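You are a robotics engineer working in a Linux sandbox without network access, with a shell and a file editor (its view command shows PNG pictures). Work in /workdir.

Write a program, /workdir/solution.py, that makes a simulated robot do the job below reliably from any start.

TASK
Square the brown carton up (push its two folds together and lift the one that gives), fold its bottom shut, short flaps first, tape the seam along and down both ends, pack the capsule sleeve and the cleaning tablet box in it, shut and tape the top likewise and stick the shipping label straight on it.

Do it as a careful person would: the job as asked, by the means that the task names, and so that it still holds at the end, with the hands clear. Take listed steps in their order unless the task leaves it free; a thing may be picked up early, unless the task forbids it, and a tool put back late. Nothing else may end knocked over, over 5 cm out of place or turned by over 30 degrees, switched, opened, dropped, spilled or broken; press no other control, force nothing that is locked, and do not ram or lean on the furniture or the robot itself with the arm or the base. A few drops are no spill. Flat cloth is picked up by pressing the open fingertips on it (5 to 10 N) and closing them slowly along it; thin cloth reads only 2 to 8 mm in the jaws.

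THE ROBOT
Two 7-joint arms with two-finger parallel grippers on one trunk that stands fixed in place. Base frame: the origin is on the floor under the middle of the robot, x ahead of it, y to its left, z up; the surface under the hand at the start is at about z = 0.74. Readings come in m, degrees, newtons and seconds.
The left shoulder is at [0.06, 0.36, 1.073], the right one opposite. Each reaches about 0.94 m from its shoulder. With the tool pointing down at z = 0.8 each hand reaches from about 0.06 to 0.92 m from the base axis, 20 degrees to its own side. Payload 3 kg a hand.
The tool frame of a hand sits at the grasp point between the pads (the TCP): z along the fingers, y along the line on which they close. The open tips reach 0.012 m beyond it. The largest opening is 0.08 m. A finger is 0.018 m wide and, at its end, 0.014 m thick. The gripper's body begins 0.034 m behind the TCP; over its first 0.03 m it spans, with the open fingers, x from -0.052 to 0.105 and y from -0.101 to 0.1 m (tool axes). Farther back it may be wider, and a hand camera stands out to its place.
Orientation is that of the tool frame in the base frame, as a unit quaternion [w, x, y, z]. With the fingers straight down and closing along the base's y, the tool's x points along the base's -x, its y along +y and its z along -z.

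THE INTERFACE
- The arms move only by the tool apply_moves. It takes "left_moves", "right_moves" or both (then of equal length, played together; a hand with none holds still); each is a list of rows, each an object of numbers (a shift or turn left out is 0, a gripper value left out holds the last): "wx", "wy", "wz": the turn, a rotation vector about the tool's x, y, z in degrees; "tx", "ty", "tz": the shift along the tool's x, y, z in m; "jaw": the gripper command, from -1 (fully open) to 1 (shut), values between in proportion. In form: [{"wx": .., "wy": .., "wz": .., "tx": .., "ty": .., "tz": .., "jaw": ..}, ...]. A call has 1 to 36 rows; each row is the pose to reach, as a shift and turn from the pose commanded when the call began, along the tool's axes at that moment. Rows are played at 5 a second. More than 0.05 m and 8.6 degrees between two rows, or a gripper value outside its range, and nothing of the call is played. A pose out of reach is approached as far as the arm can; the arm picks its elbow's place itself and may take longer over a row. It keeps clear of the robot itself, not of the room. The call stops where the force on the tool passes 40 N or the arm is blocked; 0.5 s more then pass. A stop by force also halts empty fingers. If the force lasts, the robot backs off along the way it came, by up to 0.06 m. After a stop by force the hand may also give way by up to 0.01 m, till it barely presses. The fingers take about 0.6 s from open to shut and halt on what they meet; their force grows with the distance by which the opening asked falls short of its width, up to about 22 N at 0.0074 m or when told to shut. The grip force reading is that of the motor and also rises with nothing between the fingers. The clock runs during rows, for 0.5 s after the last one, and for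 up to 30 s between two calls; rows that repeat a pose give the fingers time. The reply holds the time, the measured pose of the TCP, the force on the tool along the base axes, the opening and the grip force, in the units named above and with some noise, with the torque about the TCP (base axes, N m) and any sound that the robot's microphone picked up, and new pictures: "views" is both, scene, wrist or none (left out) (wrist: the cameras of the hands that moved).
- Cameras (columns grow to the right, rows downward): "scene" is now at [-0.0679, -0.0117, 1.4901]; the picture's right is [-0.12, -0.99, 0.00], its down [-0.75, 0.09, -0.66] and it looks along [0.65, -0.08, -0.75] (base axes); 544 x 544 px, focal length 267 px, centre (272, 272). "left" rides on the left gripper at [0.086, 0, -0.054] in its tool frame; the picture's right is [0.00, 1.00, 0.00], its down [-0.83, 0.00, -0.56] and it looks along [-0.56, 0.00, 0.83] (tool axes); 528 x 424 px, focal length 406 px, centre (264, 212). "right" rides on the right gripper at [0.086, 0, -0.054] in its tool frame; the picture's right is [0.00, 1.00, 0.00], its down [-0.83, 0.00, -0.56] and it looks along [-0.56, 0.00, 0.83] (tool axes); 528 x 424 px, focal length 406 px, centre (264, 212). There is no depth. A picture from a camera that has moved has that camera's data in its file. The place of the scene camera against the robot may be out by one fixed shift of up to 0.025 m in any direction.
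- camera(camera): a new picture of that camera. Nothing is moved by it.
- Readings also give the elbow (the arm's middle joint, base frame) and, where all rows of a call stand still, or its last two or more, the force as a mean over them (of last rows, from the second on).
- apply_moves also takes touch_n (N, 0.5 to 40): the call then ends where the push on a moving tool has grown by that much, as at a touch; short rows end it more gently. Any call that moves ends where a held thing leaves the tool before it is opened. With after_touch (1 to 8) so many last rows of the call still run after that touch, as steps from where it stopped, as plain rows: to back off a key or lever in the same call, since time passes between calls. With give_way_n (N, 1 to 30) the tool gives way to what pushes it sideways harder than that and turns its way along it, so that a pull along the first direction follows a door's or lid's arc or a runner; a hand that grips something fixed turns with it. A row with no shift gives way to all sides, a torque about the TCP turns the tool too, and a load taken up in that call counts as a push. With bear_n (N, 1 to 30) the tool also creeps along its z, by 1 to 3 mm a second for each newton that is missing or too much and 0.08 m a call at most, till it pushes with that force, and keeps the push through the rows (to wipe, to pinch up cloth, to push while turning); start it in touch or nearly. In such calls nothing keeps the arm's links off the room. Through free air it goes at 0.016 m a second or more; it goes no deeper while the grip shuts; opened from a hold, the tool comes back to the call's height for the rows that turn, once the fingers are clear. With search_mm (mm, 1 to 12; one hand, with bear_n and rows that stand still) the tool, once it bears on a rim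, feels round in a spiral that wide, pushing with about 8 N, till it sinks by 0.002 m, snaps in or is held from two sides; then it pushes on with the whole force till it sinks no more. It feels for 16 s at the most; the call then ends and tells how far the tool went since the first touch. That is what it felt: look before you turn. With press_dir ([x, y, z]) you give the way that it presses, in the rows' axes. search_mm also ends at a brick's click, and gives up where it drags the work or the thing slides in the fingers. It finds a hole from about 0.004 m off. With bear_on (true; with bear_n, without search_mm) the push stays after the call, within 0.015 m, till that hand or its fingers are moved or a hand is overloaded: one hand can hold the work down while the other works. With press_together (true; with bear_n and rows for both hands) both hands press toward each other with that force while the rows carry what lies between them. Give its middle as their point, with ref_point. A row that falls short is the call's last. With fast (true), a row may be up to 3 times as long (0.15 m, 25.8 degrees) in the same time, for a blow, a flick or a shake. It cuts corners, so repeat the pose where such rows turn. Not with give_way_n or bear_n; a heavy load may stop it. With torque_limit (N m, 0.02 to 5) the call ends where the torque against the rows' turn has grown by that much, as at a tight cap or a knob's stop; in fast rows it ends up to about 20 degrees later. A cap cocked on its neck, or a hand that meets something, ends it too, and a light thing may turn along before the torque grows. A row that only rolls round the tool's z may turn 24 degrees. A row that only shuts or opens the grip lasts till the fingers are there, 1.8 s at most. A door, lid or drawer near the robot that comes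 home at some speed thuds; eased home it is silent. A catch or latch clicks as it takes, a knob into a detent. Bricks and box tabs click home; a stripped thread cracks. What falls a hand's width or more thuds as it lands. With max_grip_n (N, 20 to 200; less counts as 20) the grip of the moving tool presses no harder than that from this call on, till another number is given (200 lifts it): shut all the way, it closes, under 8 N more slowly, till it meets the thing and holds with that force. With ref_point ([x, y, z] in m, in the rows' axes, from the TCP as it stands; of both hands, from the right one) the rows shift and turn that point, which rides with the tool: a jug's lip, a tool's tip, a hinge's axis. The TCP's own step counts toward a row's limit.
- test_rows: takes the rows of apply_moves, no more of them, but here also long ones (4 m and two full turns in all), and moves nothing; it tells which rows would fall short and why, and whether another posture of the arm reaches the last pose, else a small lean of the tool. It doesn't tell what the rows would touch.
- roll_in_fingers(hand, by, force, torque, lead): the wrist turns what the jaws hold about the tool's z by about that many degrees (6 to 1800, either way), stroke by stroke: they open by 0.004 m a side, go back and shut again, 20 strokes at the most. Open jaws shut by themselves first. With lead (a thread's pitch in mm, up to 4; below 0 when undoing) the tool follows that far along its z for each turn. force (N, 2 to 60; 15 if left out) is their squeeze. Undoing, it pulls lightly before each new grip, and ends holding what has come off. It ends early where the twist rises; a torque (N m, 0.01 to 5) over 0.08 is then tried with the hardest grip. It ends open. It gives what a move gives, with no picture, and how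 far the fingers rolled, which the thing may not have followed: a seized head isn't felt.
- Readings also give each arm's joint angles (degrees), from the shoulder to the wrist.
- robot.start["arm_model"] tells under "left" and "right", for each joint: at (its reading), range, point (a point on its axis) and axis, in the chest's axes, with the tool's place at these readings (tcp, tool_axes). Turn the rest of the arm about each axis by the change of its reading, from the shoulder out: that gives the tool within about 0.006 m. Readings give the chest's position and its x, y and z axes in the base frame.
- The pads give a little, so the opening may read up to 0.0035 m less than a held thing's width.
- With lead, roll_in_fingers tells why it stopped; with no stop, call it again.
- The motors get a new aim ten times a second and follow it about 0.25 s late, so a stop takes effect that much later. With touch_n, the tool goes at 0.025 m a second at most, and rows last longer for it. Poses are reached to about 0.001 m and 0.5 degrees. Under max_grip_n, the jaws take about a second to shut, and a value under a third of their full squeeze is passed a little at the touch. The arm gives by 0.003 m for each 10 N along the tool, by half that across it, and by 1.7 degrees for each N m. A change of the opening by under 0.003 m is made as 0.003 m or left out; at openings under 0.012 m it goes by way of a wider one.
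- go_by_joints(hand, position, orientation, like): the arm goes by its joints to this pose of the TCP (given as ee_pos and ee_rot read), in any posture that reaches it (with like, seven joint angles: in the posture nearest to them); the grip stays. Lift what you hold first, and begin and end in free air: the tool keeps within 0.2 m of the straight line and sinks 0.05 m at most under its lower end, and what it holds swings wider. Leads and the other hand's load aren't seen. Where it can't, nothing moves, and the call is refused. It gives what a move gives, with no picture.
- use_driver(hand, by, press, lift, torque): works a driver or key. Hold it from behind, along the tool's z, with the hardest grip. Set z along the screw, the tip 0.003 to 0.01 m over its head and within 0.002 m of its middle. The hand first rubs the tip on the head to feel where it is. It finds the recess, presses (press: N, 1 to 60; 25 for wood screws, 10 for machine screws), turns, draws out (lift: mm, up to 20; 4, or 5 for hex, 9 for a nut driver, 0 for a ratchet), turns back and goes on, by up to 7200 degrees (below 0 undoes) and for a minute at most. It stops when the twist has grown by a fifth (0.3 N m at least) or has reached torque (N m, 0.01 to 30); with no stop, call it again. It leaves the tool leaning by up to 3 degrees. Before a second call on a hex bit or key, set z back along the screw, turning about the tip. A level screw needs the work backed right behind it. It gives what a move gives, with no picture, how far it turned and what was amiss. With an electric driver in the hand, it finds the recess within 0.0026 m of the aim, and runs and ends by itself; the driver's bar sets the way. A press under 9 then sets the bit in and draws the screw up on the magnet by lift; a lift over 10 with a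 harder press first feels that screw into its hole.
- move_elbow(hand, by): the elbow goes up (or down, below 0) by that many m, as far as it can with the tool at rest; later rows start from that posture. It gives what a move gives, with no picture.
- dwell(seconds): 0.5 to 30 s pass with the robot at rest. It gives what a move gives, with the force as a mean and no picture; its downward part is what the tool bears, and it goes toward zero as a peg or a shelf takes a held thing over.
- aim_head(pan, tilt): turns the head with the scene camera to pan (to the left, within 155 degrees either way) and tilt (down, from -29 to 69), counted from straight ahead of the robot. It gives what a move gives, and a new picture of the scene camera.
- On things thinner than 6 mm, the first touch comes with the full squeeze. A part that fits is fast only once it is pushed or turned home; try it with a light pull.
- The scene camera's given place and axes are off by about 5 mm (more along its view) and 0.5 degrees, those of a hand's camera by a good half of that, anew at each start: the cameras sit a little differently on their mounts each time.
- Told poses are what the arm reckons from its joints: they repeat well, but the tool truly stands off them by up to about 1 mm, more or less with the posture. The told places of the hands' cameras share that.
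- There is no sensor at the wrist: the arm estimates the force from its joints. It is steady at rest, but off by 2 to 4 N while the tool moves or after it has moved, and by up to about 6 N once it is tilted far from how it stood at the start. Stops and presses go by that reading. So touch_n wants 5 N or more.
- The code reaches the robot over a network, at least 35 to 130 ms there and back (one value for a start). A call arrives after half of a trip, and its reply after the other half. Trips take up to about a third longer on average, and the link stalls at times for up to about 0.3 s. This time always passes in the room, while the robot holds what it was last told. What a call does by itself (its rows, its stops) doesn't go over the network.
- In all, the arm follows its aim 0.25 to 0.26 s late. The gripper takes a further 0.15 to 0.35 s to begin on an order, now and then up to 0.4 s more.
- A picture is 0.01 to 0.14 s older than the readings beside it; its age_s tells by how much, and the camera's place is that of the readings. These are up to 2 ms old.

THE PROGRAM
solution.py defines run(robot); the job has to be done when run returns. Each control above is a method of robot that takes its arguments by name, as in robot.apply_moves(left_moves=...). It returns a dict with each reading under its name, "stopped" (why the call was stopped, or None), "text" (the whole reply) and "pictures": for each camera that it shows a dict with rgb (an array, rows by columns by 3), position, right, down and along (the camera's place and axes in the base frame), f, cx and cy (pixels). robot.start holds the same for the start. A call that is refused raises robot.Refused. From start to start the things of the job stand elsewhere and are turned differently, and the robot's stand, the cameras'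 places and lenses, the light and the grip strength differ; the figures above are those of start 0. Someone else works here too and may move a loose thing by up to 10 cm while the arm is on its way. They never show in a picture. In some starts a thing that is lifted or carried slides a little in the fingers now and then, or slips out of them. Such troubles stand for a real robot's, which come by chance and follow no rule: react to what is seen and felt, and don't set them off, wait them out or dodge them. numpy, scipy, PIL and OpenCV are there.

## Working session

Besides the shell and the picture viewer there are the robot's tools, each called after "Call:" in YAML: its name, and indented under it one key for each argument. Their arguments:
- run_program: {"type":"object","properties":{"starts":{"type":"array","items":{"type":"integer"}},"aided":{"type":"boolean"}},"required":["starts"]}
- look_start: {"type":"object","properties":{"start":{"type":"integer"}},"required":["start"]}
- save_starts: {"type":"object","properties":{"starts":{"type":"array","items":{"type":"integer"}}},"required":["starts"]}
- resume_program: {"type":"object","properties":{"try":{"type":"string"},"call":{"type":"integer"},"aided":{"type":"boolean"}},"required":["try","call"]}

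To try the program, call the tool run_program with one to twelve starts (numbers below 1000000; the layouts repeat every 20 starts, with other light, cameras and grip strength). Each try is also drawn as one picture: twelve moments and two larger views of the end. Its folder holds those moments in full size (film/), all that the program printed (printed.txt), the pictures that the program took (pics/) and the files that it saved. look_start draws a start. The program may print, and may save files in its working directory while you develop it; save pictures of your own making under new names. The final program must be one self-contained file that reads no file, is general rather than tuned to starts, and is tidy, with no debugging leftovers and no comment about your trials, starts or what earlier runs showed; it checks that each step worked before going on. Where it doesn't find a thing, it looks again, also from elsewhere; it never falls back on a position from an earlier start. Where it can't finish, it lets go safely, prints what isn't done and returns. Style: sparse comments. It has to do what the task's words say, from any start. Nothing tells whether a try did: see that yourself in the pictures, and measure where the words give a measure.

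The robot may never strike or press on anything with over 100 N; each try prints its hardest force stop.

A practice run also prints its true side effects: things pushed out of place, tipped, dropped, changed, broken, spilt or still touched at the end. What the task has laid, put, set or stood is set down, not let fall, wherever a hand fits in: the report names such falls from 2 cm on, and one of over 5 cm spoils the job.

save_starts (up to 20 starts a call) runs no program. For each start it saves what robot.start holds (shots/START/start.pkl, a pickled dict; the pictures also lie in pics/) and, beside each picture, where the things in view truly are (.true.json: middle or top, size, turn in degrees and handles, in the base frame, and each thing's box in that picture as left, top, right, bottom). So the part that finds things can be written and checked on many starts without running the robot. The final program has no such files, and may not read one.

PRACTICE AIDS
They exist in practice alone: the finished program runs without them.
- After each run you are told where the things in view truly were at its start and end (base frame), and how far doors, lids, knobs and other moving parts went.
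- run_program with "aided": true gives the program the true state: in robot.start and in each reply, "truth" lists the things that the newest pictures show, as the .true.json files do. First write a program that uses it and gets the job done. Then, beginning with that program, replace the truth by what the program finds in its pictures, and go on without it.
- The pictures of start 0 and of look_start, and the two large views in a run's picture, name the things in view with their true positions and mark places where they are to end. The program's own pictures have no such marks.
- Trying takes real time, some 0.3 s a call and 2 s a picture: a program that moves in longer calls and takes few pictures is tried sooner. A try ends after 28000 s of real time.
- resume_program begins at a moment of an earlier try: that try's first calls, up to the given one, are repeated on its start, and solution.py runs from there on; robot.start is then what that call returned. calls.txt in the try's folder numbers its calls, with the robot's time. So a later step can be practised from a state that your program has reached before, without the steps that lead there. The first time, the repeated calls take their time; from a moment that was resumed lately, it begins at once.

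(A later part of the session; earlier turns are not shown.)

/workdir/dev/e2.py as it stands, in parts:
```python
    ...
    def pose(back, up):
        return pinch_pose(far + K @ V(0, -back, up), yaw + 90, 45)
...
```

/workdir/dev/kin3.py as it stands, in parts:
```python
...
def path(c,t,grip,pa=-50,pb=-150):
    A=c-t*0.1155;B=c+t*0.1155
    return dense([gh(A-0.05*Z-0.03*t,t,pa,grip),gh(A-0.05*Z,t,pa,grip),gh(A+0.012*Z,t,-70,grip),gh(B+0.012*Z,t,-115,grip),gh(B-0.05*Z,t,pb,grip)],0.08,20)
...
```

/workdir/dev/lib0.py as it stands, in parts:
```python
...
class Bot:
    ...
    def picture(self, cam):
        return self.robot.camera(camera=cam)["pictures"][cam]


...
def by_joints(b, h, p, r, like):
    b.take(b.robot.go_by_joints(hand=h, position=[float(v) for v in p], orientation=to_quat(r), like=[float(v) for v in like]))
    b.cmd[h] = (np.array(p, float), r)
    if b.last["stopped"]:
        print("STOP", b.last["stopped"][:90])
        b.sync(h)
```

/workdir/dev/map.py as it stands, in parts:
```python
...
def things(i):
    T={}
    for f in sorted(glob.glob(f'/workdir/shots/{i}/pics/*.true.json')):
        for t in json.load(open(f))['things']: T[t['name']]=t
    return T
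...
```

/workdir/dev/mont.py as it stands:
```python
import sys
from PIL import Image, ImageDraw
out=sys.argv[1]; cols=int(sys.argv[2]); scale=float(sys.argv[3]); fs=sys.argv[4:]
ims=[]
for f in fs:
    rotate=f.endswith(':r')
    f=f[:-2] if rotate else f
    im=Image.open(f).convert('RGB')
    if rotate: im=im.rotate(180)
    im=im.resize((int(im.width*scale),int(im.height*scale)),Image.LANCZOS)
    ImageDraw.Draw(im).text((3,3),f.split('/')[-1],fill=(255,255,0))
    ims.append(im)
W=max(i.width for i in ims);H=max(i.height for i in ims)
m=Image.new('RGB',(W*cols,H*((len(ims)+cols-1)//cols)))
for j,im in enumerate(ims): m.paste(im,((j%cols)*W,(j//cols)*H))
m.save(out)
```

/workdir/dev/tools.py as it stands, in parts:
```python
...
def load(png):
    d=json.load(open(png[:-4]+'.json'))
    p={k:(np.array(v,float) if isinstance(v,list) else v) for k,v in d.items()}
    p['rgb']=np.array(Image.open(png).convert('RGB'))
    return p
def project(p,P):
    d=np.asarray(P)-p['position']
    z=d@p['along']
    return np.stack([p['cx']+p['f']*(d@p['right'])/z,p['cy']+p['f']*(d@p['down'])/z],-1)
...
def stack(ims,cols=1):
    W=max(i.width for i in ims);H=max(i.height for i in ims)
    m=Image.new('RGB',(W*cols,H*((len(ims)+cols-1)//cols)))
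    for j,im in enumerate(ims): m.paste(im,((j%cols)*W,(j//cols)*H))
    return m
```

View /workdir/pics/m.png

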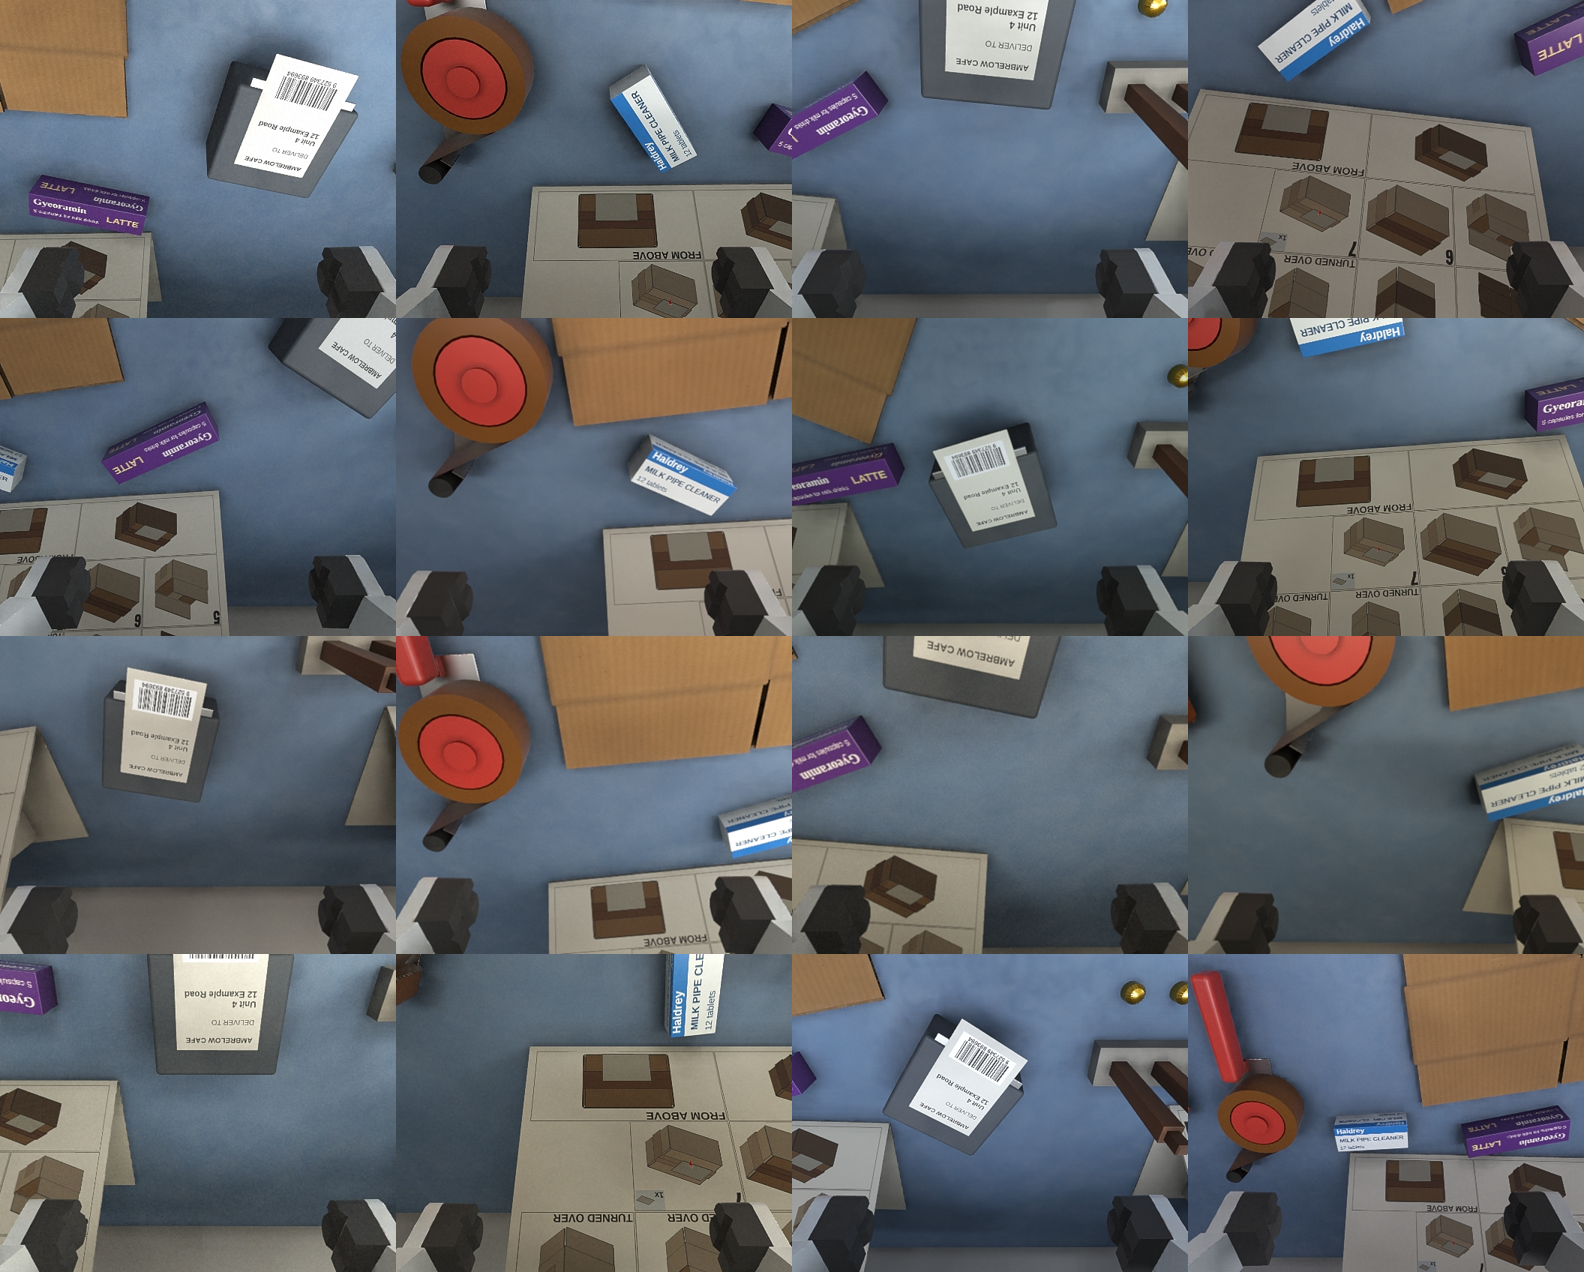

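```bash
cd /workdir; python dev/mont.py pics/m.png 3 1.0 shots/{2,5,7,9,16,19}/pics/000_scene.png; python - <<'E'
import sys; sys.path.insert(0,'dev')
from tools import *
from map import things
import pickle
def rz(a): a=np.radians(a); return np.array([[np.cos(a),-np.sin(a),0],[np.sin(a),np.cos(a),0],[0,0,1]])
S={}
for i in range(20):
    T=things(i)
    for c in ('scene','left','right'):
        p=load(f'shots/{i}/pics/000_{c}.png'); rgb=cv2.blur(p['rgb'].astype(np.float32),(3,3))+4
        lg=np.log(rgb); a=lg[...,0]-lg[...,1]; b=lg[...,2]-lg[...,1]
        m=(b-a>0.3)&(b-a<0.95)&(a<0)
        S.setdefault('table',[]).append([np.median(a[m]),np.median(b[m]),np.median(rgb[...,1][m]),(b-a)[m].std()])
        ta,tb,tg,_=S['table'][-1]
        if c=='scene': continue
        def at(n,P):
            u,v=project(p,P).astype(int)
            if 10<u<518 and 10<v<310:
                w=(slice(v-6,v+7),slice(u-6,u+7)); S.setdefault(n,[]).append([np.median(a[w])-ta,np.median(b[w])-tb,np.median(rgb[...,1][w])/tg,0])
        if 'capsule sleeve' in T: at('sleeve',np.array(T['capsule sleeve']['centre'])+[0,0,.02])
        if 'shipping label' in T:
            t=T['shipping label']; at('label',np.array(t['centre'])); at('feeder',np.array(t['centre'])+rz(t['yaw'])@[0.049,0.03,0])
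        if 'red tape gun' in T:
            t=T['red tape gun']; h=np.array(t['handles'][0]); at('hub',h+rz(t['yaw'])@[.13,.026,.028]); at('roll',h+rz(t['yaw'])@[.176,.026,.028])
        if 'brown carton front top flap' in T: at('carton',np.array(T['brown carton front top flap']['centre']))
for n,v in S.items():
    v=np.array(v); print(n,len(v),*(np.percentile(v[:,k],[0,10,50,90,100]).round(2) for k in range(4 if n=='table' else 3)))
E
```

```text
table 60 [nan nan nan nan nan] [nan nan nan nan nan] [nan nan nan nan nan] [nan nan nan nan nan]
sleeve 13 [nan nan nan nan nan] [nan nan nan nan nan] [nan nan nan nan nan]
label 14 [nan nan nan nan nan] [nan nan nan nan nan] [nan nan nan nan nan]
feeder 15 [nan nan nan nan nan] [nan nan nan nan nan] [nan nan nan nan nan]
carton 7 [nan nan nan nan nan] [nan nan nan nan nan] [nan nan nan nan nan]
hub 9 [1.19 1.2  1.27 1.35 1.42] [-0.43 -0.42 -0.31 -0.3  -0.29] [0.45 0.47 0.57 0.68 0.72]
roll 13 [0.57 0.61 0.63 0.76 0.79] [-1.06 -0.96 -0.88 -0.76 -0.65] [0.46 0.62 0.69 0.82 0.88]
numpy/_core/fromnumeric.py:3860: RuntimeWarning: Mean of empty slice.
  return _methods._mean(a, axis=axis, dtype=dtype,
numpy/_core/_methods.py:144: RuntimeWarning: invalid value encountered in divide
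  ret = ret.dtype.type(ret / rcount)
numpy/_core/_methods.py:222: RuntimeWarning: Degrees of freedom <= 0 for slice
  ret = _var(a, axis=axis, dtype=dtype, out=out, ddof=ddof,
numpy/_core/_methods.py:180: RuntimeWarning: invalid value encountered in divide
  arrmean = um.true_divide(arrmean, div, out=arrmean,
numpy/_core/_methods.py:214: RuntimeWarning: invalid value encountered in divide
  ret = ret.dtype.type(ret / rcount)
```

View /workdir/pics/m.png

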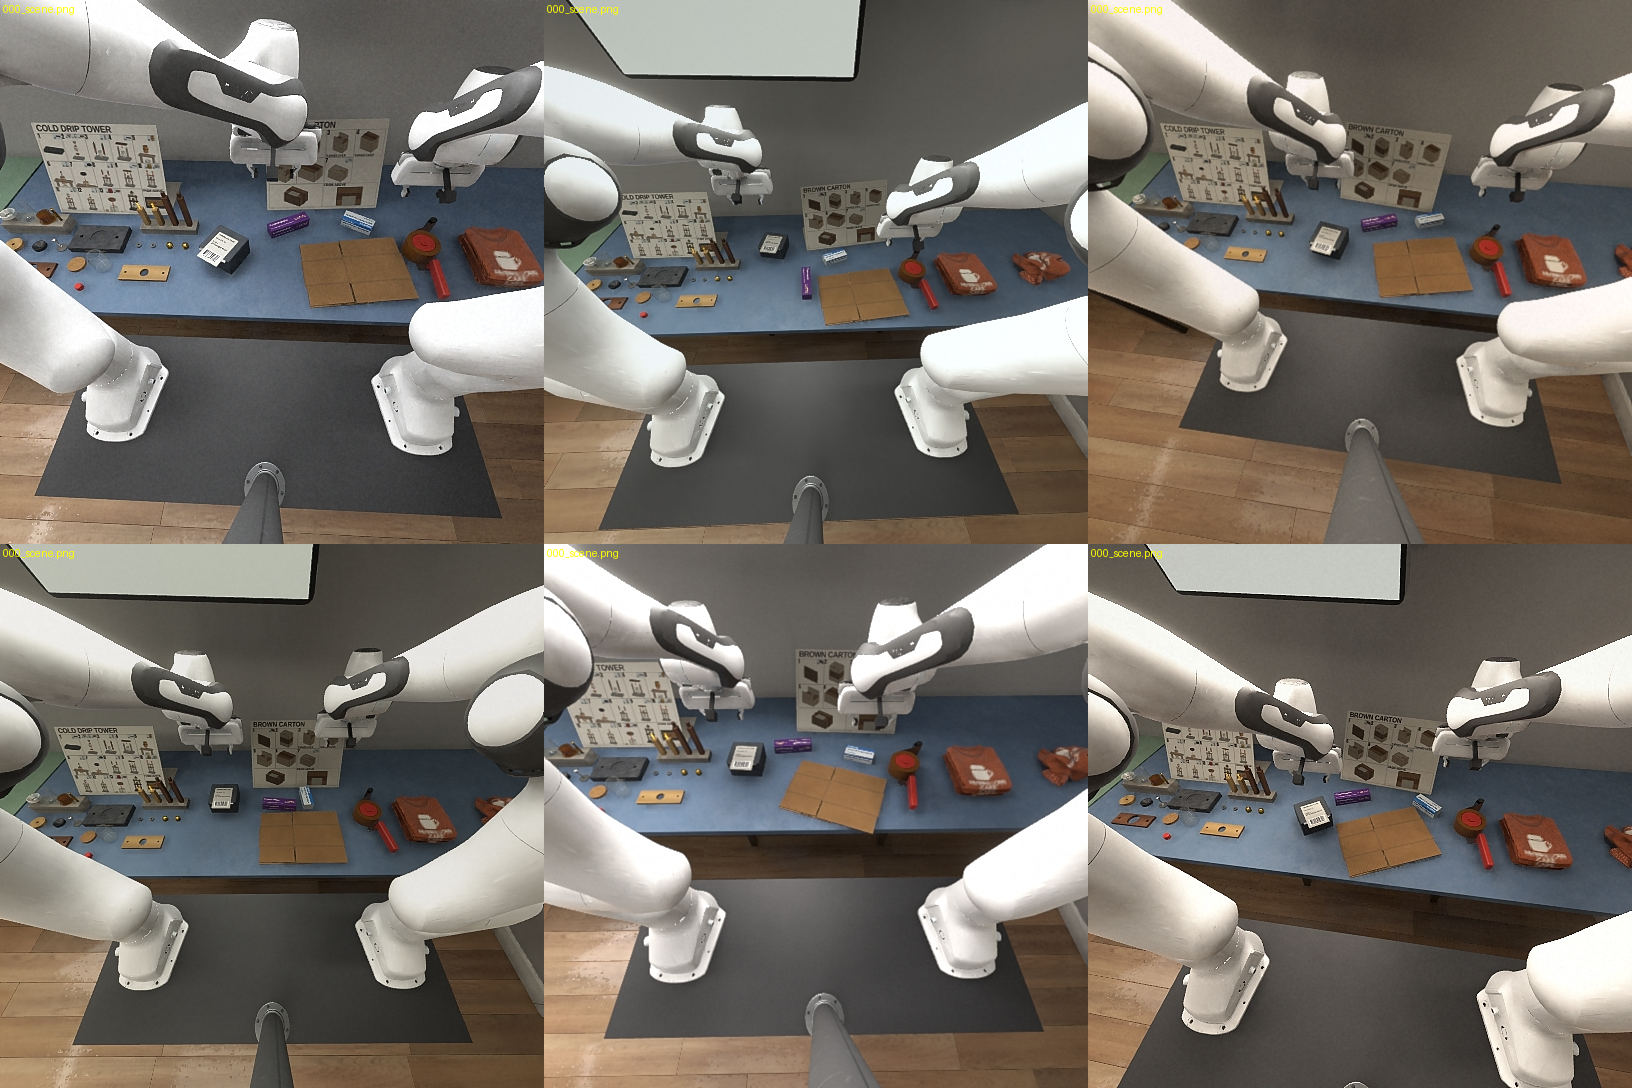

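```bash
cd /workdir; python - <<'E' 2>/dev/null
import sys; sys.path.insert(0,'dev')
from tools import *
from map import things
def rz(a): a=np.radians(a); return np.array([[np.cos(a),-np.sin(a),0],[np.sin(a),np.cos(a),0],[0,0,1]])
S={};W=[]
for i in range(20):
    T=things(i)
    for c in ('scene','left','right'):
        p=load(f'shots/{i}/pics/000_{c}.png'); rgb=cv2.blur(p['rgb'].astype(np.float32),(3,3))+4
        lg=np.log(rgb); a=lg[...,0]-lg[...,1]; b=lg[...,2]-lg[...,1]
        m=(b-a>0.15)&(b-a<1.1)&(a<0)
        W.append((np.median((b-a)[m]) if m.sum()>100 else 0,m.sum(),i,c))
        if m.sum()<100: continue
        S.setdefault('table',[]).append([np.median(a[m]),np.median(b[m]),np.median(rgb[...,1][m]),(b-a)[m].std()])
        ta,tb,tg,_=S['table'][-1]
        if c=='scene': continue
        def at(n,P):
            u,v=project(p,P).astype(int)
            if 10<u<518 and 10<v<310:
                w=(slice(v-6,v+7),slice(u-6,u+7)); S.setdefault(n,[]).append([np.median(a[w])-ta,np.median(b[w])-tb,np.median(rgb[...,1][w])/tg,0])
        if 'capsule sleeve' in T: at('sleeve',np.array(T['capsule sleeve']['centre'])+[0,0,.02])
        if 'shipping label' in T:
            t=T['shipping label']; at('label',np.array(t['centre'])); at('feeder',np.array(t['centre'])+rz(t['yaw'])@[0.049,0.03,0])
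        if 'red tape gun' in T:
            t=T['red tape gun']; h=np.array(t['handles'][0]); at('hub',h+rz(t['yaw'])@[.13,.026,.028]); at('roll',h+rz(t['yaw'])@[.176,.026,.028])
        if 'brown carton front top flap' in T: at('carton',np.array(T['brown carton front top flap']['centre']))
for n,v in S.items():
    v=np.array(v); print(n,len(v),*(np.percentile(v[:,k],[0,10,50,90,100]).round(2) for k in range(4 if n=='table' else 3)))
W.sort(); print(W[:4],W[-3:])
stack([Image.open(f'shots/{i}/pics/000_{c}.png').resize((330,265)) for _,_,i,c in W[:3]+W[-2:]],5).save('pics/m.png')
E
```

```text
table 60 [-0.23 -0.2  -0.15 -0.11 -0.1 ] [0.07 0.1  0.15 0.22 0.27] [ 72.67  86.26  96.44 120.36 157.  ] [0.02 0.02 0.05 0.07 0.16]
sleeve 13 [0.36 0.58 0.7  0.71 0.72] [0.18 0.46 0.62 0.66 0.67] [0.44 0.45 0.5  0.63 1.02]
label 14 [0.1  0.13 0.17 0.18 0.19] [-0.21 -0.21 -0.2  -0.17 -0.16] [1.74 1.82 2.02 2.16 2.17]
feeder 15 [0.1  0.11 0.12 0.12 0.13] [-0.12 -0.12 -0.12 -0.11 -0.11] [0.74 0.76 0.83 0.9  0.91]
carton 7 [0.43 0.44 0.44 0.45 0.46] [-0.58 -0.58 -0.58 -0.57 -0.56] [0.89 0.92 1.05 1.2  1.21]
hub 9 [1.18 1.18 1.24 1.29 1.3 ] [-0.33 -0.32 -0.3  -0.29 -0.29] [0.5  0.53 0.57 0.67 0.7 ]
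roll 13 [0.55 0.6  0.62 0.63 0.64] [-0.97 -0.9  -0.84 -0.75 -0.63] [0.62 0.64 0.68 0.81 0.83]
[(np.float32(0.1918521), np.int64(135969), 7, 'right'), (np.float32(0.19609642), np.int64(105079), 6, 'scene'), (np.float32(0.19773102), np.int64(145880), 18, 'left'), (np.float32(0.19886827), np.int64(30572), 18, 'scene')] [(np.float32(0.45265484), np.int64(143346), 8, 'left'), (np.float32(0.4544034), np.int64(107787), 6, 'right'), (np.float32(0.48232985), np.int64(132943), 8, 'right')]
```

View /workdir/pics/m.png

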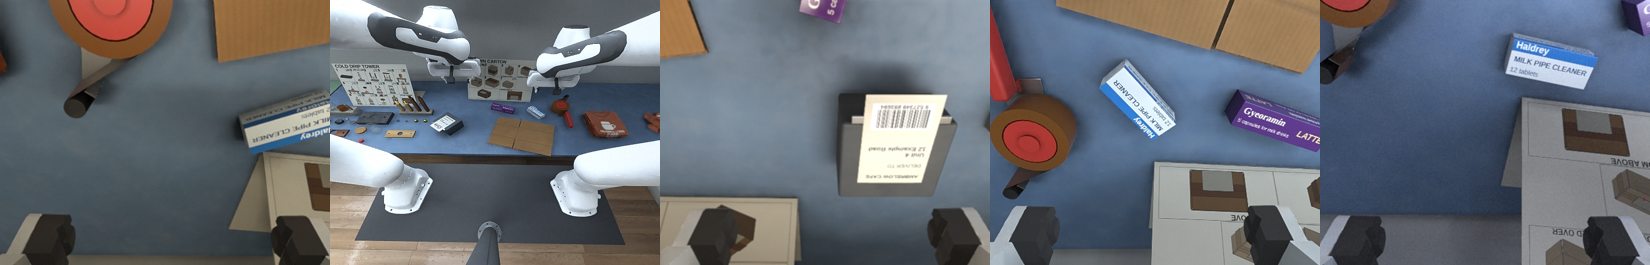

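```bash
cd /workdir; python - <<'E' 2>/dev/null
import sys; sys.path.insert(0,'dev')
from tools import *
ims=[]
A=np.array([[0,1,0],[-0.8264,0,-0.5631],[-0.5631,0,0.8264]])
def pr(P):
    d=A@(np.array(P)-[0.086,0,-0.054]); return 264+405.7*d[0]/d[2],212+405.7*d[1]/d[2]
for i,c in ((1,'left'),(7,'left'),(3,'left'),(12,'right')):
    im=Image.open(f'shots/{i}/pics/000_{c}.png').convert('RGB').crop((388,304,528,424)); im=Image.fromarray(np.clip(np.array(im)*1.8,0,255).astype(np.uint8)).resize((420,360),Image.BICUBIC); d=ImageDraw.Draw(im)
    for x in (-.009,.009):
        for y in (.04,.054):
            for z in (.012,-.006):
                u,v=pr((x,y,z)); u=(u-388)*3; v=(v-304)*3; d.ellipse([u-2,v-2,u+2,v+2],fill='red' if z>0 else 'yellow')
    ims.append(im)
stack(ims,4).save('pics/m.png')
E
```

```text
(no output)
```

View /workdir/pics/m.png

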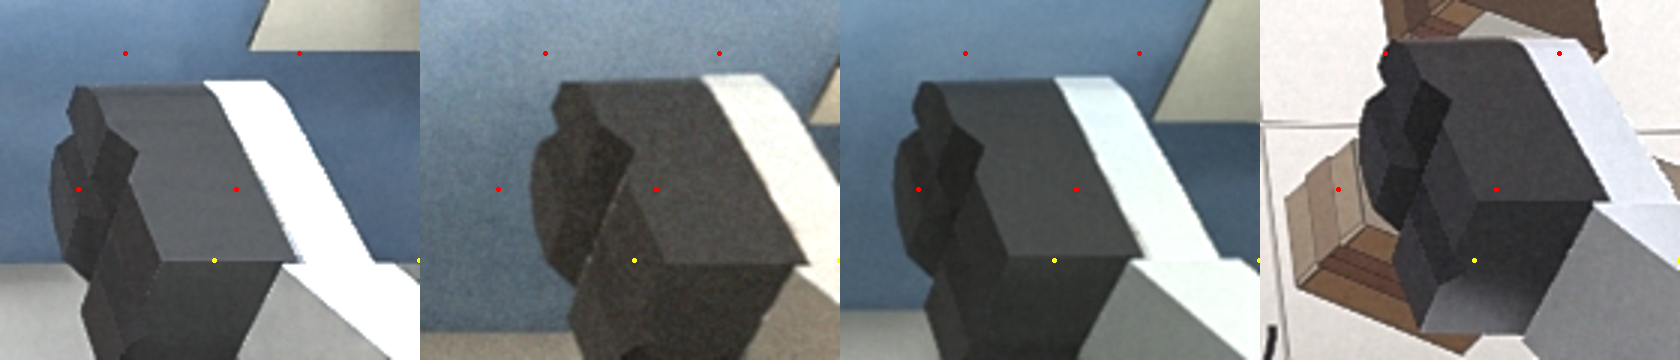

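Call:
save_starts:
  starts: [20,21,22,23,24,25,26,27,28,29,30,31,32,33,34,35,36,37,38,39]

```text
shots/20: start.pkl, pics/000_scene.true.json, pics/000_right.true.json, pics/000_left.true.json
shots/21: start.pkl, pics/000_scene.true.json, pics/000_right.true.json, pics/000_left.true.json
shots/22: start.pkl, pics/000_scene.true.json, pics/000_right.true.json, pics/000_left.true.json
shots/23: start.pkl, pics/000_scene.true.json, pics/000_right.true.json, pics/000_left.true.json
shots/24: start.pkl, pics/000_scene.true.json, pics/000_right.true.json, pics/000_left.true.json
shots/25: start.pkl, pics/000_scene.true.json, pics/000_right.true.json, pics/000_left.true.json
shots/26: start.pkl, pics/000_scene.true.json, pics/000_right.true.json, pics/000_left.true.json
shots/27: start.pkl, pics/000_scene.true.json, pics/000_right.true.json, pics/000_left.true.json
shots/28: start.pkl, pics/000_scene.true.json, pics/000_right.true.json, pics/000_left.true.json
shots/29: start.pkl, pics/000_scene.true.json, pics/000_right.true.json, pics/000_left.true.json
shots/30: start.pkl, pics/000_scene.true.json, pics/000_right.true.json, pics/000_left.true.json
shots/31: start.pkl, pics/000_scene.true.json, pics/000_right.true.json, pics/000_left.true.json
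shots/32: start.pkl, pics/000_scene.true.json, pics/000_right.true.json, pics/000_left.true.json
shots/33: start.pkl, pics/000_scene.true.json, pics/000_right.true.json, pics/000_left.true.json
shots/34: start.pkl, pics/000_scene.true.json, pics/000_right.true.json, pics/000_left.true.json
shots/35: start.pkl, pics/000_scene.true.json, pics/000_right.true.json, pics/000_left.true.json
shots/36: start.pkl, pics/000_scene.true.json, pics/000_right.true.json, pics/000_left.true.json
shots/37: start.pkl, pics/000_scene.true.json, pics/000_right.true.json, pics/000_left.true.json
shots/38: start.pkl, pics/000_scene.true.json, pics/000_right.true.json, pics/000_left.true.json
shots/39: start.pkl, pics/000_scene.true.json, pics/000_right.true.json, pics/000_left.true.json
```

```bash
mkdir -p /workdir/src; cd /workdir/src; cat > a_base.py <<'E'
import itertools

import cv2
import numpy as np
from scipy.spatial.transform import Rotation, Slerp

X, Y, Z = np.eye(3)
L, R = "left", "right"
HANDS = (L, R)
SIDE = {L: 1, R: -1}
TABLE = 0.74

# A place is (x, y, yaw). The carton's x runs across its seam, its y along it.
HALF = np.array([0.0735, 0.1035, 0.0528])
FLAP = 0.071
UPSIDE_DOWN, LYING, UPRIGHT = TABLE + 0.121, TABLE + 0.0735, TABLE + 0.053
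SLEEVE, TABLETS, GUN, LABEL, CARTON = "capsule sleeve", "tablet box", "tape gun", "label", "carton"
SIZE = {SLEEVE: (0.15, 0.04, 0.04), TABLETS: (0.11, 0.045, 0.035)}
LABEL_HALF, LABEL_Z = (0.057, 0.038), TABLE + 0.075


class Failed(Exception):
    pass


def V(*a):
    return np.array(a, float)


def unit(v):
    return np.asarray(v, float) / np.linalg.norm(v)


def rot(axis, degrees):
    x, y, z = axis
    k, a = np.array([[0, -z, y], [z, 0, -x], [-y, x, 0]]), np.radians(degrees)
    return np.eye(3) + np.sin(a) * k + (1 - np.cos(a)) * k @ k


def frame(z, x):
    z = unit(z)
    x = unit(x - z * (x @ z))
    return np.column_stack([x, np.cross(z, x), z])


def down(yaw=0.0):
    return rot(Z, yaw) @ np.diag([-1.0, 1.0, -1.0])


def turn_between(a, b):
    return np.degrees(np.arccos(np.clip((np.trace(a.T @ b) - 1) / 2, -1, 1)))


def wrap(angle, period=360):
    return (angle + period / 2) % period - period / 2


def ramp(x, a, b):
    return float(np.clip((x - a) / (b - a), 0, 1))


def steps(a, b, size):
    return np.linspace(a, b, int(np.ceil(abs(b - a) / size)) + 1)[1:]


def axes(place, z=0.0):
    return V(place[0], place[1], z), rot(Z, place[2])


def placed(points, place):
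    origin, K = axes(place)
    return origin + points @ K.T


def shifted(pose, by):
    return pose[0] + by, pose[1]


def block(xs, ys, zs):
    return np.array(list(itertools.product(xs, ys, zs)), float)


E
cat > c_vision.py <<'E'
CAMERA_AT = V(0.086, 0, -0.054)
CAMERA_AXES = np.array([[0, 1, 0], [-0.8264, 0, -0.5631], [-0.5631, 0, 0.8264]])
# Where a wide open finger's dark tip meets its white shank, in pixels from the picture's centre.
FINGER_MARK = np.array([[193.0, 120.0], [222.5, 177.0], [218.0, 178.0], [206.0, 199.5]])
FINGER_DEPTH = 0.088


def disc(x, y, radius, zs):
    return np.array([(x + radius * np.cos(a), y + radius * np.sin(a), z) for a in np.arange(16) * np.pi / 8 for z in zs])


def flat_shape():
    return [block((-0.121, 0.121), (-0.1715, 0.1715), (TABLE, TABLE + 0.008))]


def tube_shape(lean=0.0, near=0.121):
    points = block((-near, 0.121 if near > 0.1 else near), (-HALF[1], HALF[1]), (TABLE, TABLE + 2 * HALF[0]))
    return [points + np.outer(points[:, 2] - LYING, np.tan(np.radians(lean)) * Y)]


def box_shape(z, short=90.0, long=90.0):
    """The standing carton with its middle at height z and its upper flaps folded in by these angles."""
    parts = [block((-HALF[0], HALF[0]), (-HALF[1], HALF[1]), (TABLE, z + 0.05))]
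    for angle, out, reach, width, up in ((short, Y, 0.1025, 0.068, 0.0465), (long, X, 0.0725, 0.1, 0.051)):
        a = np.radians(angle)
        for s in (-1, 1):
            parts.append(np.array([(z + up + d * np.cos(a)) * Z + s * (reach - d * np.sin(a)) * out + w * np.cross(Z, out)
                                   for d in (0, FLAP) for w in (-width, width)]))
    return parts


def gun_shape():
    return [block((-0.058, 0.069), (-0.01, 0.01), (TABLE + 0.016, TABLE + 0.042)), disc(0.13, 0.026, 0.037, [TABLE + 0.055])]


def goods_shape(name):
    length, width, height = SIZE[name]
    return [block((-length / 2, length / 2), (-width / 2, width / 2), (TABLE, TABLE + height))]


def label_shape(z=LABEL_Z):
    return [block((-LABEL_HALF[0], LABEL_HALF[0]), (-LABEL_HALF[1], LABEL_HALF[1]), [z])]


def feeder_shape():
    return [block((-0.034, 0.086), (-0.059, 0.059), (TABLE, LABEL_Z - 0.001))] + label_shape()


def within(x, low, high, soft=0.05):
    return np.clip(0.5 + np.minimum(x - low, high - x) / (2 * soft), 0, 1)


def climb(score, start, stride, halvings):
    at, stride = np.array(start, float), np.array(stride, float)
    best = score(at)
    for _ in range(halvings):
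        for _ in range(12):
            before = best
            for move in (*np.diag(stride), *np.diag(-stride)):
                rating = score(at + move)
                if rating > best:
                    at, best = at + move, rating
            if best == before:
                break
        stride /= 2
    return at, best


class Lens:
    """What is learnt about one camera: the table's tint in it, and how it sits on its mount."""

    def __init__(self):
        self.tint, self.shift, self.roll = None, np.zeros(3), 0.0

    def calibrate(self, picture):
        grey = cv2.GaussianBlur(np.log(picture["rgb"].astype(np.float32).mean(2) + 8), (0, 0), 0.8)
        along = np.linspace(0.05, 0.95, 20)[:, None]
        found = []
        for s in (-1, 1):
            mark = FINGER_MARK * (s, 1)
            points = np.vstack([mark[i] + along * (mark[i + 1] - mark[i]) for i in (0, 2)]) + (picture["cx"], picture["cy"]) - 0.5
            normals = np.repeat([s * unit((mark[i + 1] - mark[i])[::-1] * (1, -1)) for i in (0, 2)], len(along), 0)

            def contrast(shifts):
                light, dark = (cv2.remap(grey, np.float32(np.reshape(shifts, (-1, 1, 2)) + points + k * normals), None,
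                                         cv2.INTER_LINEAR, borderMode=cv2.BORDER_REPLICATE) for k in (1.5, -1.5))
                return np.clip(light - dark, -1, 1.2).mean(1)

            shifts = np.array(list(itertools.product(range(-35, 36), repeat=2)), float)
            shift, rating = climb(lambda v: contrast(v)[0], shifts[contrast(shifts).argmax()], (0.5, 0.5), 3)
            if rating < 0.25:
                return False
            found.append(mark[1] + shift)
        span, middle = found[1] - found[0], np.mean(found, 0)
        depth = FINGER_DEPTH * 2 * FINGER_MARK[1, 0] / span[0]
        self.shift = V(*(V(0, FINGER_MARK[1, 1]) * FINGER_DEPTH - middle * depth) / picture["f"], FINGER_DEPTH - depth)
        self.roll = -np.degrees(span[1] / span[0])
        return True


class View:
    def __init__(self, picture, lens, edge=0.0):
        self.axes = np.array([picture["right"], picture["down"], picture["along"]], float)
        self.eye = np.array(picture["position"]) + lens.shift @ self.axes
        self.axes = rot(Z, -lens.roll) @ self.axes
        self.f, self.centre = picture["f"], V(picture["cx"], picture["cy"]) - 0.5
        rgb = cv2.GaussianBlur(picture["rgb"].astype(np.float32), (0, 0), 0.7) + 4
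        self.shape = rgb.shape[:2]
        tint = np.log(rgb[..., ::2] / rgb[..., 1:2])
        ground = self.on_plane(np.dstack(np.indices(self.shape)[::-1]), TABLE)
        self.over_table = ground[..., 0] > edge
        if lens.tint is None:
            sample = tint[(abs(ground[..., 0] - 0.6) < 0.22) & (abs(ground[..., 1]) < 0.6)]
            sample = sample[within(sample[:, 1] - sample[:, 0], 0.1, 0.7) > 0.5]
            lens.tint = np.median(sample, 0)
            for _ in range(3):
                lens.tint = np.median(sample[np.linalg.norm(sample - lens.tint, axis=1) < 0.1], 0)
        red, blue = np.moveaxis(tint - lens.tint, 2, 0)
        self.table = within(red, -0.17, 0.07, 0.025) * within(blue, -0.07, 0.2, 0.025)
        self.light = rgb[..., 1] / np.median(rgb[..., 1][self.table >= min(0.5, self.table.max())])
        neutral = within(red, 0.05, 0.3, 0.025) * within(blue, -0.32, -0.05, 0.025)
        self.colours = {
            CARTON: within(red, 0.2, 0.85) * within(blue, -1.6, -0.3),
            GUN: within(red, 0.88, 3, 0.1) * within(blue, -0.62, 0.1, 0.1),
            SLEEVE: within(red, 0.25, 2) * within(blue, 0.1, 2),
            "stripe": within(red, -3, -0.3) * within(blue, 0.1, 2),
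            "grey": neutral,
            LABEL: neutral * within(self.light, 1.35, 9, 0.15)}
        self.colours[TABLETS] = np.maximum(within(red, -3, -0.17), neutral * within(self.light, 0.55, 9, 0.1))
        for name, size in ((SLEEVE, 0.008), (TABLETS, 0.005), (LABEL, 0.008)):
            k = int(size * self.f / abs(self.eye[2] - TABLE)) // 2 * 2 + 3
            self.colours[name] = cv2.morphologyEx(self.colours[name], cv2.MORPH_CLOSE, np.ones((k, k)))

    def project(self, points):
        d = (points - self.eye) @ self.axes.T
        return self.centre + self.f * d[..., :2] / np.maximum(d[..., 2:], 0.02)

    def on_plane(self, pixels, z):
        rays = (pixels - self.centre) / self.f @ self.axes[:2] + self.axes[2]
        return self.eye + rays * (z - self.eye[2]) / np.minimum(rays[..., 2:], -1e-3)

    def sample(self, image, points):
        return cv2.remap(np.float32(image), np.float32(self.project(points)), None, cv2.INTER_LINEAR)

    def draw(self, parts, place):
        mask = np.zeros(self.shape, np.uint8)
        for part in parts:
            cv2.fillConvexPoly(mask, cv2.convexHull(np.int32(16 * self.project(placed(part, place)))), 1, shift=4)
        return mask

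    def evidence(self, colour):
        """For each pixel, how much it speaks for (above 0) or against a thing of this colour being there."""
        own = self.colours[colour]
        against = 1.0 if colour == LABEL else 0.25 + 0.75 * self.table
        return cv2.GaussianBlur(np.float32((own - (1 - own) * against) * self.over_table), (0, 0), 1.0)

    def fit(self, colour, shape, guesses, stride=(0.016, 0.016, 8), halvings=7):
        """Lays the outline of shape(*rest) over that colour. Gives (x, y, yaw, *rest) and the match, at most 1."""
        evidence = self.evidence(colour)

        def score(v):
            mask = self.draw(shape(*v[3:]), v)
            return cv2.mean(evidence, mask)[0] * cv2.countNonZero(mask)

        rough = max((climb(score, guess, stride, 2) for guess in guesses), key=lambda result: result[1])[0]
        best = climb(score, rough, np.array(stride) / 4, halvings - 2)[0]
        return best, self.match(colour, shape(*best[3:]), best)

    def match(self, colour, parts, place):
        inside = self.draw(parts, place)
        pixels = self.project(placed(np.vstack(parts), place))
        seen = np.mean(np.all((pixels > -10) & (pixels < V(*self.shape[::-1]) + 10), axis=1))
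        rim = cv2.dilate(inside, np.ones((11, 11))) - cv2.dilate(inside, np.ones((3, 3)))
        own = np.float32(self.colours[colour])
        return seen * cv2.mean(own, inside)[0] * (1 - cv2.mean(own, rim * self.over_table.astype(np.uint8))[0])

    def blobs(self, colour, z, least):
        """The middles, at height z, of the largest patches of a colour within reach."""
        mask = np.uint8((self.colours[colour] > 0.5) & self.over_table)
        _, _, stats, middles = cv2.connectedComponentsWithStats(mask)
        points = self.on_plane(middles[1:], z)
        areas = stats[1:, 4] * (np.linalg.norm(points - self.eye, axis=1) / self.f) ** 2
        good = (areas > least) & (points[:, 0] < 0.85) & (abs(points[:, 1]) < 0.65)
        return points[good][np.argsort(-areas[good])][:6]

    def search(self, name):
        """Looks all over the picture for a thing on the table. Gives its place, or None."""
        blob, z, least, shape, turns = {
            CARTON: (CARTON, 0.005, 0.02, flat_shape, (-40, 0, 40)),
            GUN: (GUN, 0.055, 0.0012, gun_shape, range(0, 360, 30)),
            SLEEVE: (SLEEVE, 0.025, 0.001, lambda: goods_shape(SLEEVE), (0, 45, 90, 135)),
            TABLETS: ("stripe", 0.03, 0.0001, lambda: goods_shape(TABLETS), (0, 45, 90, 135)),
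            LABEL: (LABEL, 0.075, 0.002, label_shape, (-60, 0, 60))}[name]
        rated = []
        for middle in self.blobs(blob, TABLE + z, least):
            offset = V(0.13, 0.026, 0) * (name == GUN)
            place, match = self.fit(name, shape, [(*(middle - rot(Z, a) @ offset)[:2], a) for a in turns], halvings=5)
            if name == LABEL:
                place[2] = wrap(place[2], 180)
                rim = self.draw(feeder_shape(), place) - self.draw(label_shape(), place)
                match *= cv2.mean(np.float32((self.light < 1.2) & (self.colours["grey"] + (self.light < 0.45) > 0.3)), rim)[0]
            rated.append((match, place))
        match, place = max(rated, key=lambda result: result[0], default=(0, None))
        self.last_match = match
        return place if match > 0.4 else None


E
cd /workdir; cat > dev/v1.py <<'E'
import sys,pickle,time; sys.path.insert(0,'/workdir/dev')
for f in ('a_base.py','c_vision.py'): exec(open('/workdir/src/'+f).read())
from map import things
from PIL import Image
np.set_printoptions(precision=3,suppress=True,linewidth=170)
def true_places(i):
    T=things(i); out={}
    for n,k in (('capsule sleeve',SLEEVE),('cleaning tablet box',TABLETS)):
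        if n in T: out[k]=V(*T[n]['centre'][:2],T[n]['yaw'])
    if 'shipping label' in T: t=T['shipping label']; out[LABEL]=V(*t['centre'][:2],wrap(t['yaw']+90,180))
    if 'red tape gun' in T: t=T['red tape gun']; out[GUN]=V(*t['handles'][0][:2],t['yaw'])
    if 'brown carton back wall' in T:
        t=T['brown carton back wall']; a=wrap(np.degrees(np.arctan2(t['axis'][1],t['axis'][0])),180)
        out[CARTON]=V(*(V(*t['centre'])+rot(Z,a)@V(0,0.07,0))[:2],a)
    elif 'brown carton' in T:
        t=T['brown carton']; a=wrap(t['yaw']+90,180); out[CARTON]=V(*(V(*t['centre'])+rot(Z,a)@V(0,-0.07,0))[:2],a)
    return out
def start(i): return pickle.load(open(f'/workdir/shots/{i}/start.pkl','rb'))
E
cat > dev/v2.py <<'E'
exec(open('/workdir/dev/v1.py').read())
rows=[];E={}
for i in range(40):
    s=start(i); P=true_places(i)
    for c in HANDS:
        pic=s['pictures'][c]; lens=Lens(); ok=lens.calibrate(pic); rows.append([ok,*lens.shift*1000,lens.roll])
        raw=Lens(); vs=View(pic,raw),View(pic,lens)
        for n,sh in ((SLEEVE,lambda:goods_shape(SLEEVE)),(TABLETS,lambda:goods_shape(TABLETS)),(LABEL,label_shape)):
            if n not in P: continue
            uv=vs[0].project(placed(np.vstack(sh()),P[n]))
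            if uv.min()<8 or uv[:,0].max()>520 or uv[:,1].max()>315: continue
            e=[]
            for v in vs:
                p,m=v.fit(n,sh,[P[n]+V(.005,.005,3)]); e+=[*(p-P[n])*(1000,1000,1),m]
            E.setdefault(n,[]).append(e)
rows=np.array(rows); print(rows.mean(0),rows.std(0),abs(rows).max(0))
for n,e in E.items(): e=np.array(e); print(n,len(e),'\n mean',e.mean(0),'\n std',e.std(0),'\n min',e.min(0),'\n max',e.max(0))
E
ls shots | wc -l
```

```text
40
```

```bash
cd /workdir; time python dev/v2.py
```

```text
[ 1.    -0.199  2.786  5.669  0.022] [0.    1.637 1.439 3.169 0.503] [ 1.     3.952  6.155 12.274  2.778]
capsule sleeve 6 
 mean [ 1.708 -0.083  0.562  0.899  6.125  0.5    0.917  0.887] 
 std [2.138 2.601 0.295 0.052 1.919 1.797 0.449 0.05 ] 
 min [-2.75  -4.75   0.25   0.834  3.    -2.25   0.25   0.816] 
 max [3.75  3.    1.125 0.968 9.25  2.5   1.75  0.941]
label 16 
 mean [-0.031  0.937 -0.008  0.947  4.344  0.156 -0.219  0.944] 
 std [2.338 2.081 0.386 0.017 1.195 0.984 0.825 0.012] 
 min [-5.    -4.5   -0.75   0.919  2.    -1.75  -3.     0.926] 
 max [5.5   4.    0.75  0.974 6.75  1.75  0.625 0.964]
tablet box 28 
 mean [ 2.036 -0.196 -0.299  0.945  5.223 -0.777  0.009  0.947] 
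 std [2.932 2.038 1.643 0.085 1.619 1.306 0.888 0.054] 
 min [-5.25  -3.75  -8.25   0.536  1.5   -3.    -1.625  0.708] 
 max [7.    5.    1.125 0.994 8.    1.75  2.    0.99 ]
real	0m12.705s
user	0m11.733s
sys	0m0.650s
```

```bash
cd /workdir; cat > dev/v3.py <<'E'
exec(open('/workdir/dev/v1.py').read())
src=open('/workdir/src/c_vision.py').read().replace("            found.append(mark[1] + shift)\n","            found.append(mark[1] + shift); LOG.append((s,*shift,rating))\n")
LOG=[]; exec(src)
acc=[];bad=[]
for i in range(40):
    s=start(i)
    for c in HANDS:
        pic=s['pictures'][c]; Lens().calibrate(pic)
        if abs(LOG[-1][2]-LOG[-2][2])>4: print(i,c,np.array(LOG[-2:]))
        for sg,du,dv,r in LOG[-2:]:
            uu,vv=np.meshgrid(np.arange(140,270,.25),np.arange(100,215,.25))
            m=np.dstack([sg*uu+du+263.5,vv+dv+211.5]).astype(np.float32)
            acc.append(cv2.remap(pic['rgb'].mean(2).astype(np.float32),m,None,cv2.INTER_LINEAR,borderMode=cv2.BORDER_CONSTANT,borderValue=np.nan))
G=np.array(LOG); print([ (G[G[:,0]==s].mean(0),G[G[:,0]==s].std(0),G[G[:,0]==s].min(0)) for s in(-1,1)])
im=np.clip(np.nanmedian(acc,0)*1.3,0,255).astype(np.uint8); im=cv2.cvtColor(im,cv2.COLOR_GRAY2RGB)
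for p in FINGER_MARK: cv2.circle(im,(int((p[0]-140)*4),int((p[1]-100)*4)),2,(255,0,0),-1)
Image.fromarray(im).save('/workdir/pics/m.png')
E
python dev/v3.py 2>/dev/null
```

```text
14 right [[ -1.    -35.     -2.      0.327]
 [  1.     13.5    12.125   0.849]]
16 right [[-1.     3.875 16.625  0.927]
 [ 1.    35.125  6.125  0.385]]
19 right [[ -1.    -36.375   7.875   0.865]
 [  1.     35.75   -8.75    0.348]]
27 left [[ -1.    -35.125   9.375   0.481]
 [  1.     19.5    15.125   1.018]]
28 right [[ -1.    -35.      1.875   0.344]
 [  1.     31.125  14.      0.833]]
32 left [[ -1.    -30.5     5.875   1.047]
 [  1.     35.    -18.875   0.286]]
39 right [[ -1.    -35.375   1.5     0.38 ]
 [  1.     35.125   6.625   0.438]]
[(array([ -1.   , -14.722,  -1.212,   0.98 ]), array([ 0.   , 12.847,  9.274,  0.163]), array([ -1.   , -36.875, -22.   ,   0.327])), (array([ 1.   , 16.623, -1.422,  0.889]), array([ 0.   , 11.527,  9.505,  0.157]), array([  1.   ,  -8.75 , -20.375,   0.286]))]
```

View /workdir/pics/m.png

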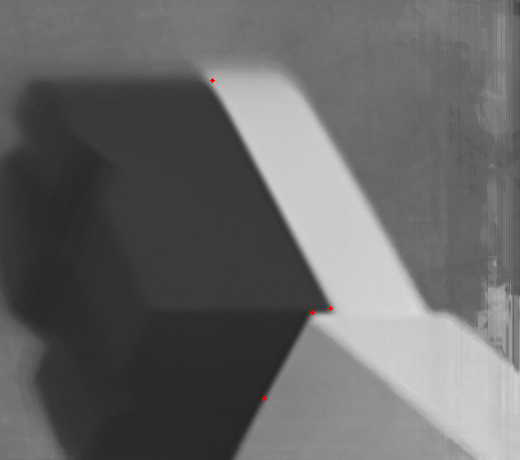

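```bash
cd /workdir; python - <<'E'
s=open('src/c_vision.py').read()
a=s.index("# Where a wide open"); b=s.index("def disc")
s=s[:a]+'''# Two edges at which a finger's dark tip meets its white shank: tool frame, y from the pad.
FINGER_EDGES = np.array([[[0.009, 0.0091, 0.0093], [0.009, 0.0091, -0.0053]], [[0.009, 0.008, -0.0053], [0.0, 0.0082, -0.0053]]])


'''+s[b:]
a=s.index("class Lens"); b=s.index("class View")
s=s[:a]+'''class Lens:
    """What is learnt about one camera: the table's tint in it, and how far it sits off its told place."""

    def __init__(self):
        self.tint, self.shift = None, np.zeros(3)

    def calibrate(self, picture, gap):
        grey = cv2.GaussianBlur(np.log(picture["rgb"].astype(np.float32).mean(2) + 8), (0, 0), 0.8)
        edge = np.vstack([np.linspace(*ends, 16)[1:-1] for ends in FINGER_EDGES]) + gap / 2 * Y
        sides = [(np.vstack([edge + k * Y, (edge + k * Y) * (1, -1, 1)]) - CAMERA_AT) @ CAMERA_AXES.T for k in (4e-4, -4e-4)]

        def contrast(shifts):
            rays = [points - np.reshape(shifts, (-1, 1, 3)) for points in sides]
            light, dark = (cv2.remap(grey, np.float32(d[..., :2] / d[..., 2:] * picture["f"] + (picture["cx"], picture["cy"]) - 0.5),
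                                     None, cv2.INTER_LINEAR, borderMode=cv2.BORDER_REPLICATE) for d in rays)
            return np.clip(light - dark, -1, 1.2).mean(1)

        across = np.linspace(-0.007, 0.007, 29)
        shifts = block(across, across, 2 * across)
        shift, rating = climb(lambda v: contrast(v)[0], shifts[contrast(shifts).argmax()], (3e-4, 3e-4, 6e-4), 4)
        if rating > 0.4:
            self.shift = shift
        return rating


'''+s[b:]
s=s.replace("        self.axes = rot(Z, -lens.roll) @ self.axes\n","")
open('src/c_vision.py','w').write(s)
s=open('dev/v2.py').read().replace("calibrate(pic)","calibrate(pic,0.08)").replace(",lens.roll","").replace("abs(rows).max(0)","rows.min(0),rows.max(0)")
open('dev/v2.py','w').write(s)
E
time python dev/v2.py
```

```text
[ 0.987 -0.23  -0.145  0.189] [0.079 1.806 1.507 3.61 ] [ 0.798 -4.888 -3.575 -7.775] [1.133 3.725 2.5   9.15 ]
capsule sleeve 6 
 mean [ 1.708 -0.083  0.562  0.899  2.458  0.375  0.667  0.901] 
 std [2.138 2.601 0.295 0.052 1.372 0.875 0.406 0.057] 
 min [-2.75  -4.75   0.25   0.834  0.    -1.25   0.     0.817] 
 max [3.75  3.    1.125 0.968 4.    1.5   1.25  0.961]
label 16 
 mean [-0.031  0.937 -0.008  0.947  0.156  0.063  0.023  0.954] 
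 std [2.338 2.081 0.386 0.017 1.096 0.908 0.413 0.014] 
 min [-5.    -4.5   -0.75   0.919 -2.    -1.5   -0.75   0.928] 
 max [5.5   4.    0.75  0.974 2.    1.75  0.875 0.974]
tablet box 28 
 mean [ 2.036 -0.196 -0.299  0.945  1.286 -0.33  -0.165  0.952] 
 std [2.932 2.038 1.643 0.085 1.753 1.14  1.097 0.074] 
 min [-5.25  -3.75  -8.25   0.536 -2.    -2.    -5.     0.593] 
 max [7.    5.    1.125 0.994 4.5   1.75  1.125 0.991]
real	0m19.109s
user	0m17.786s
sys	0m1.390s
```

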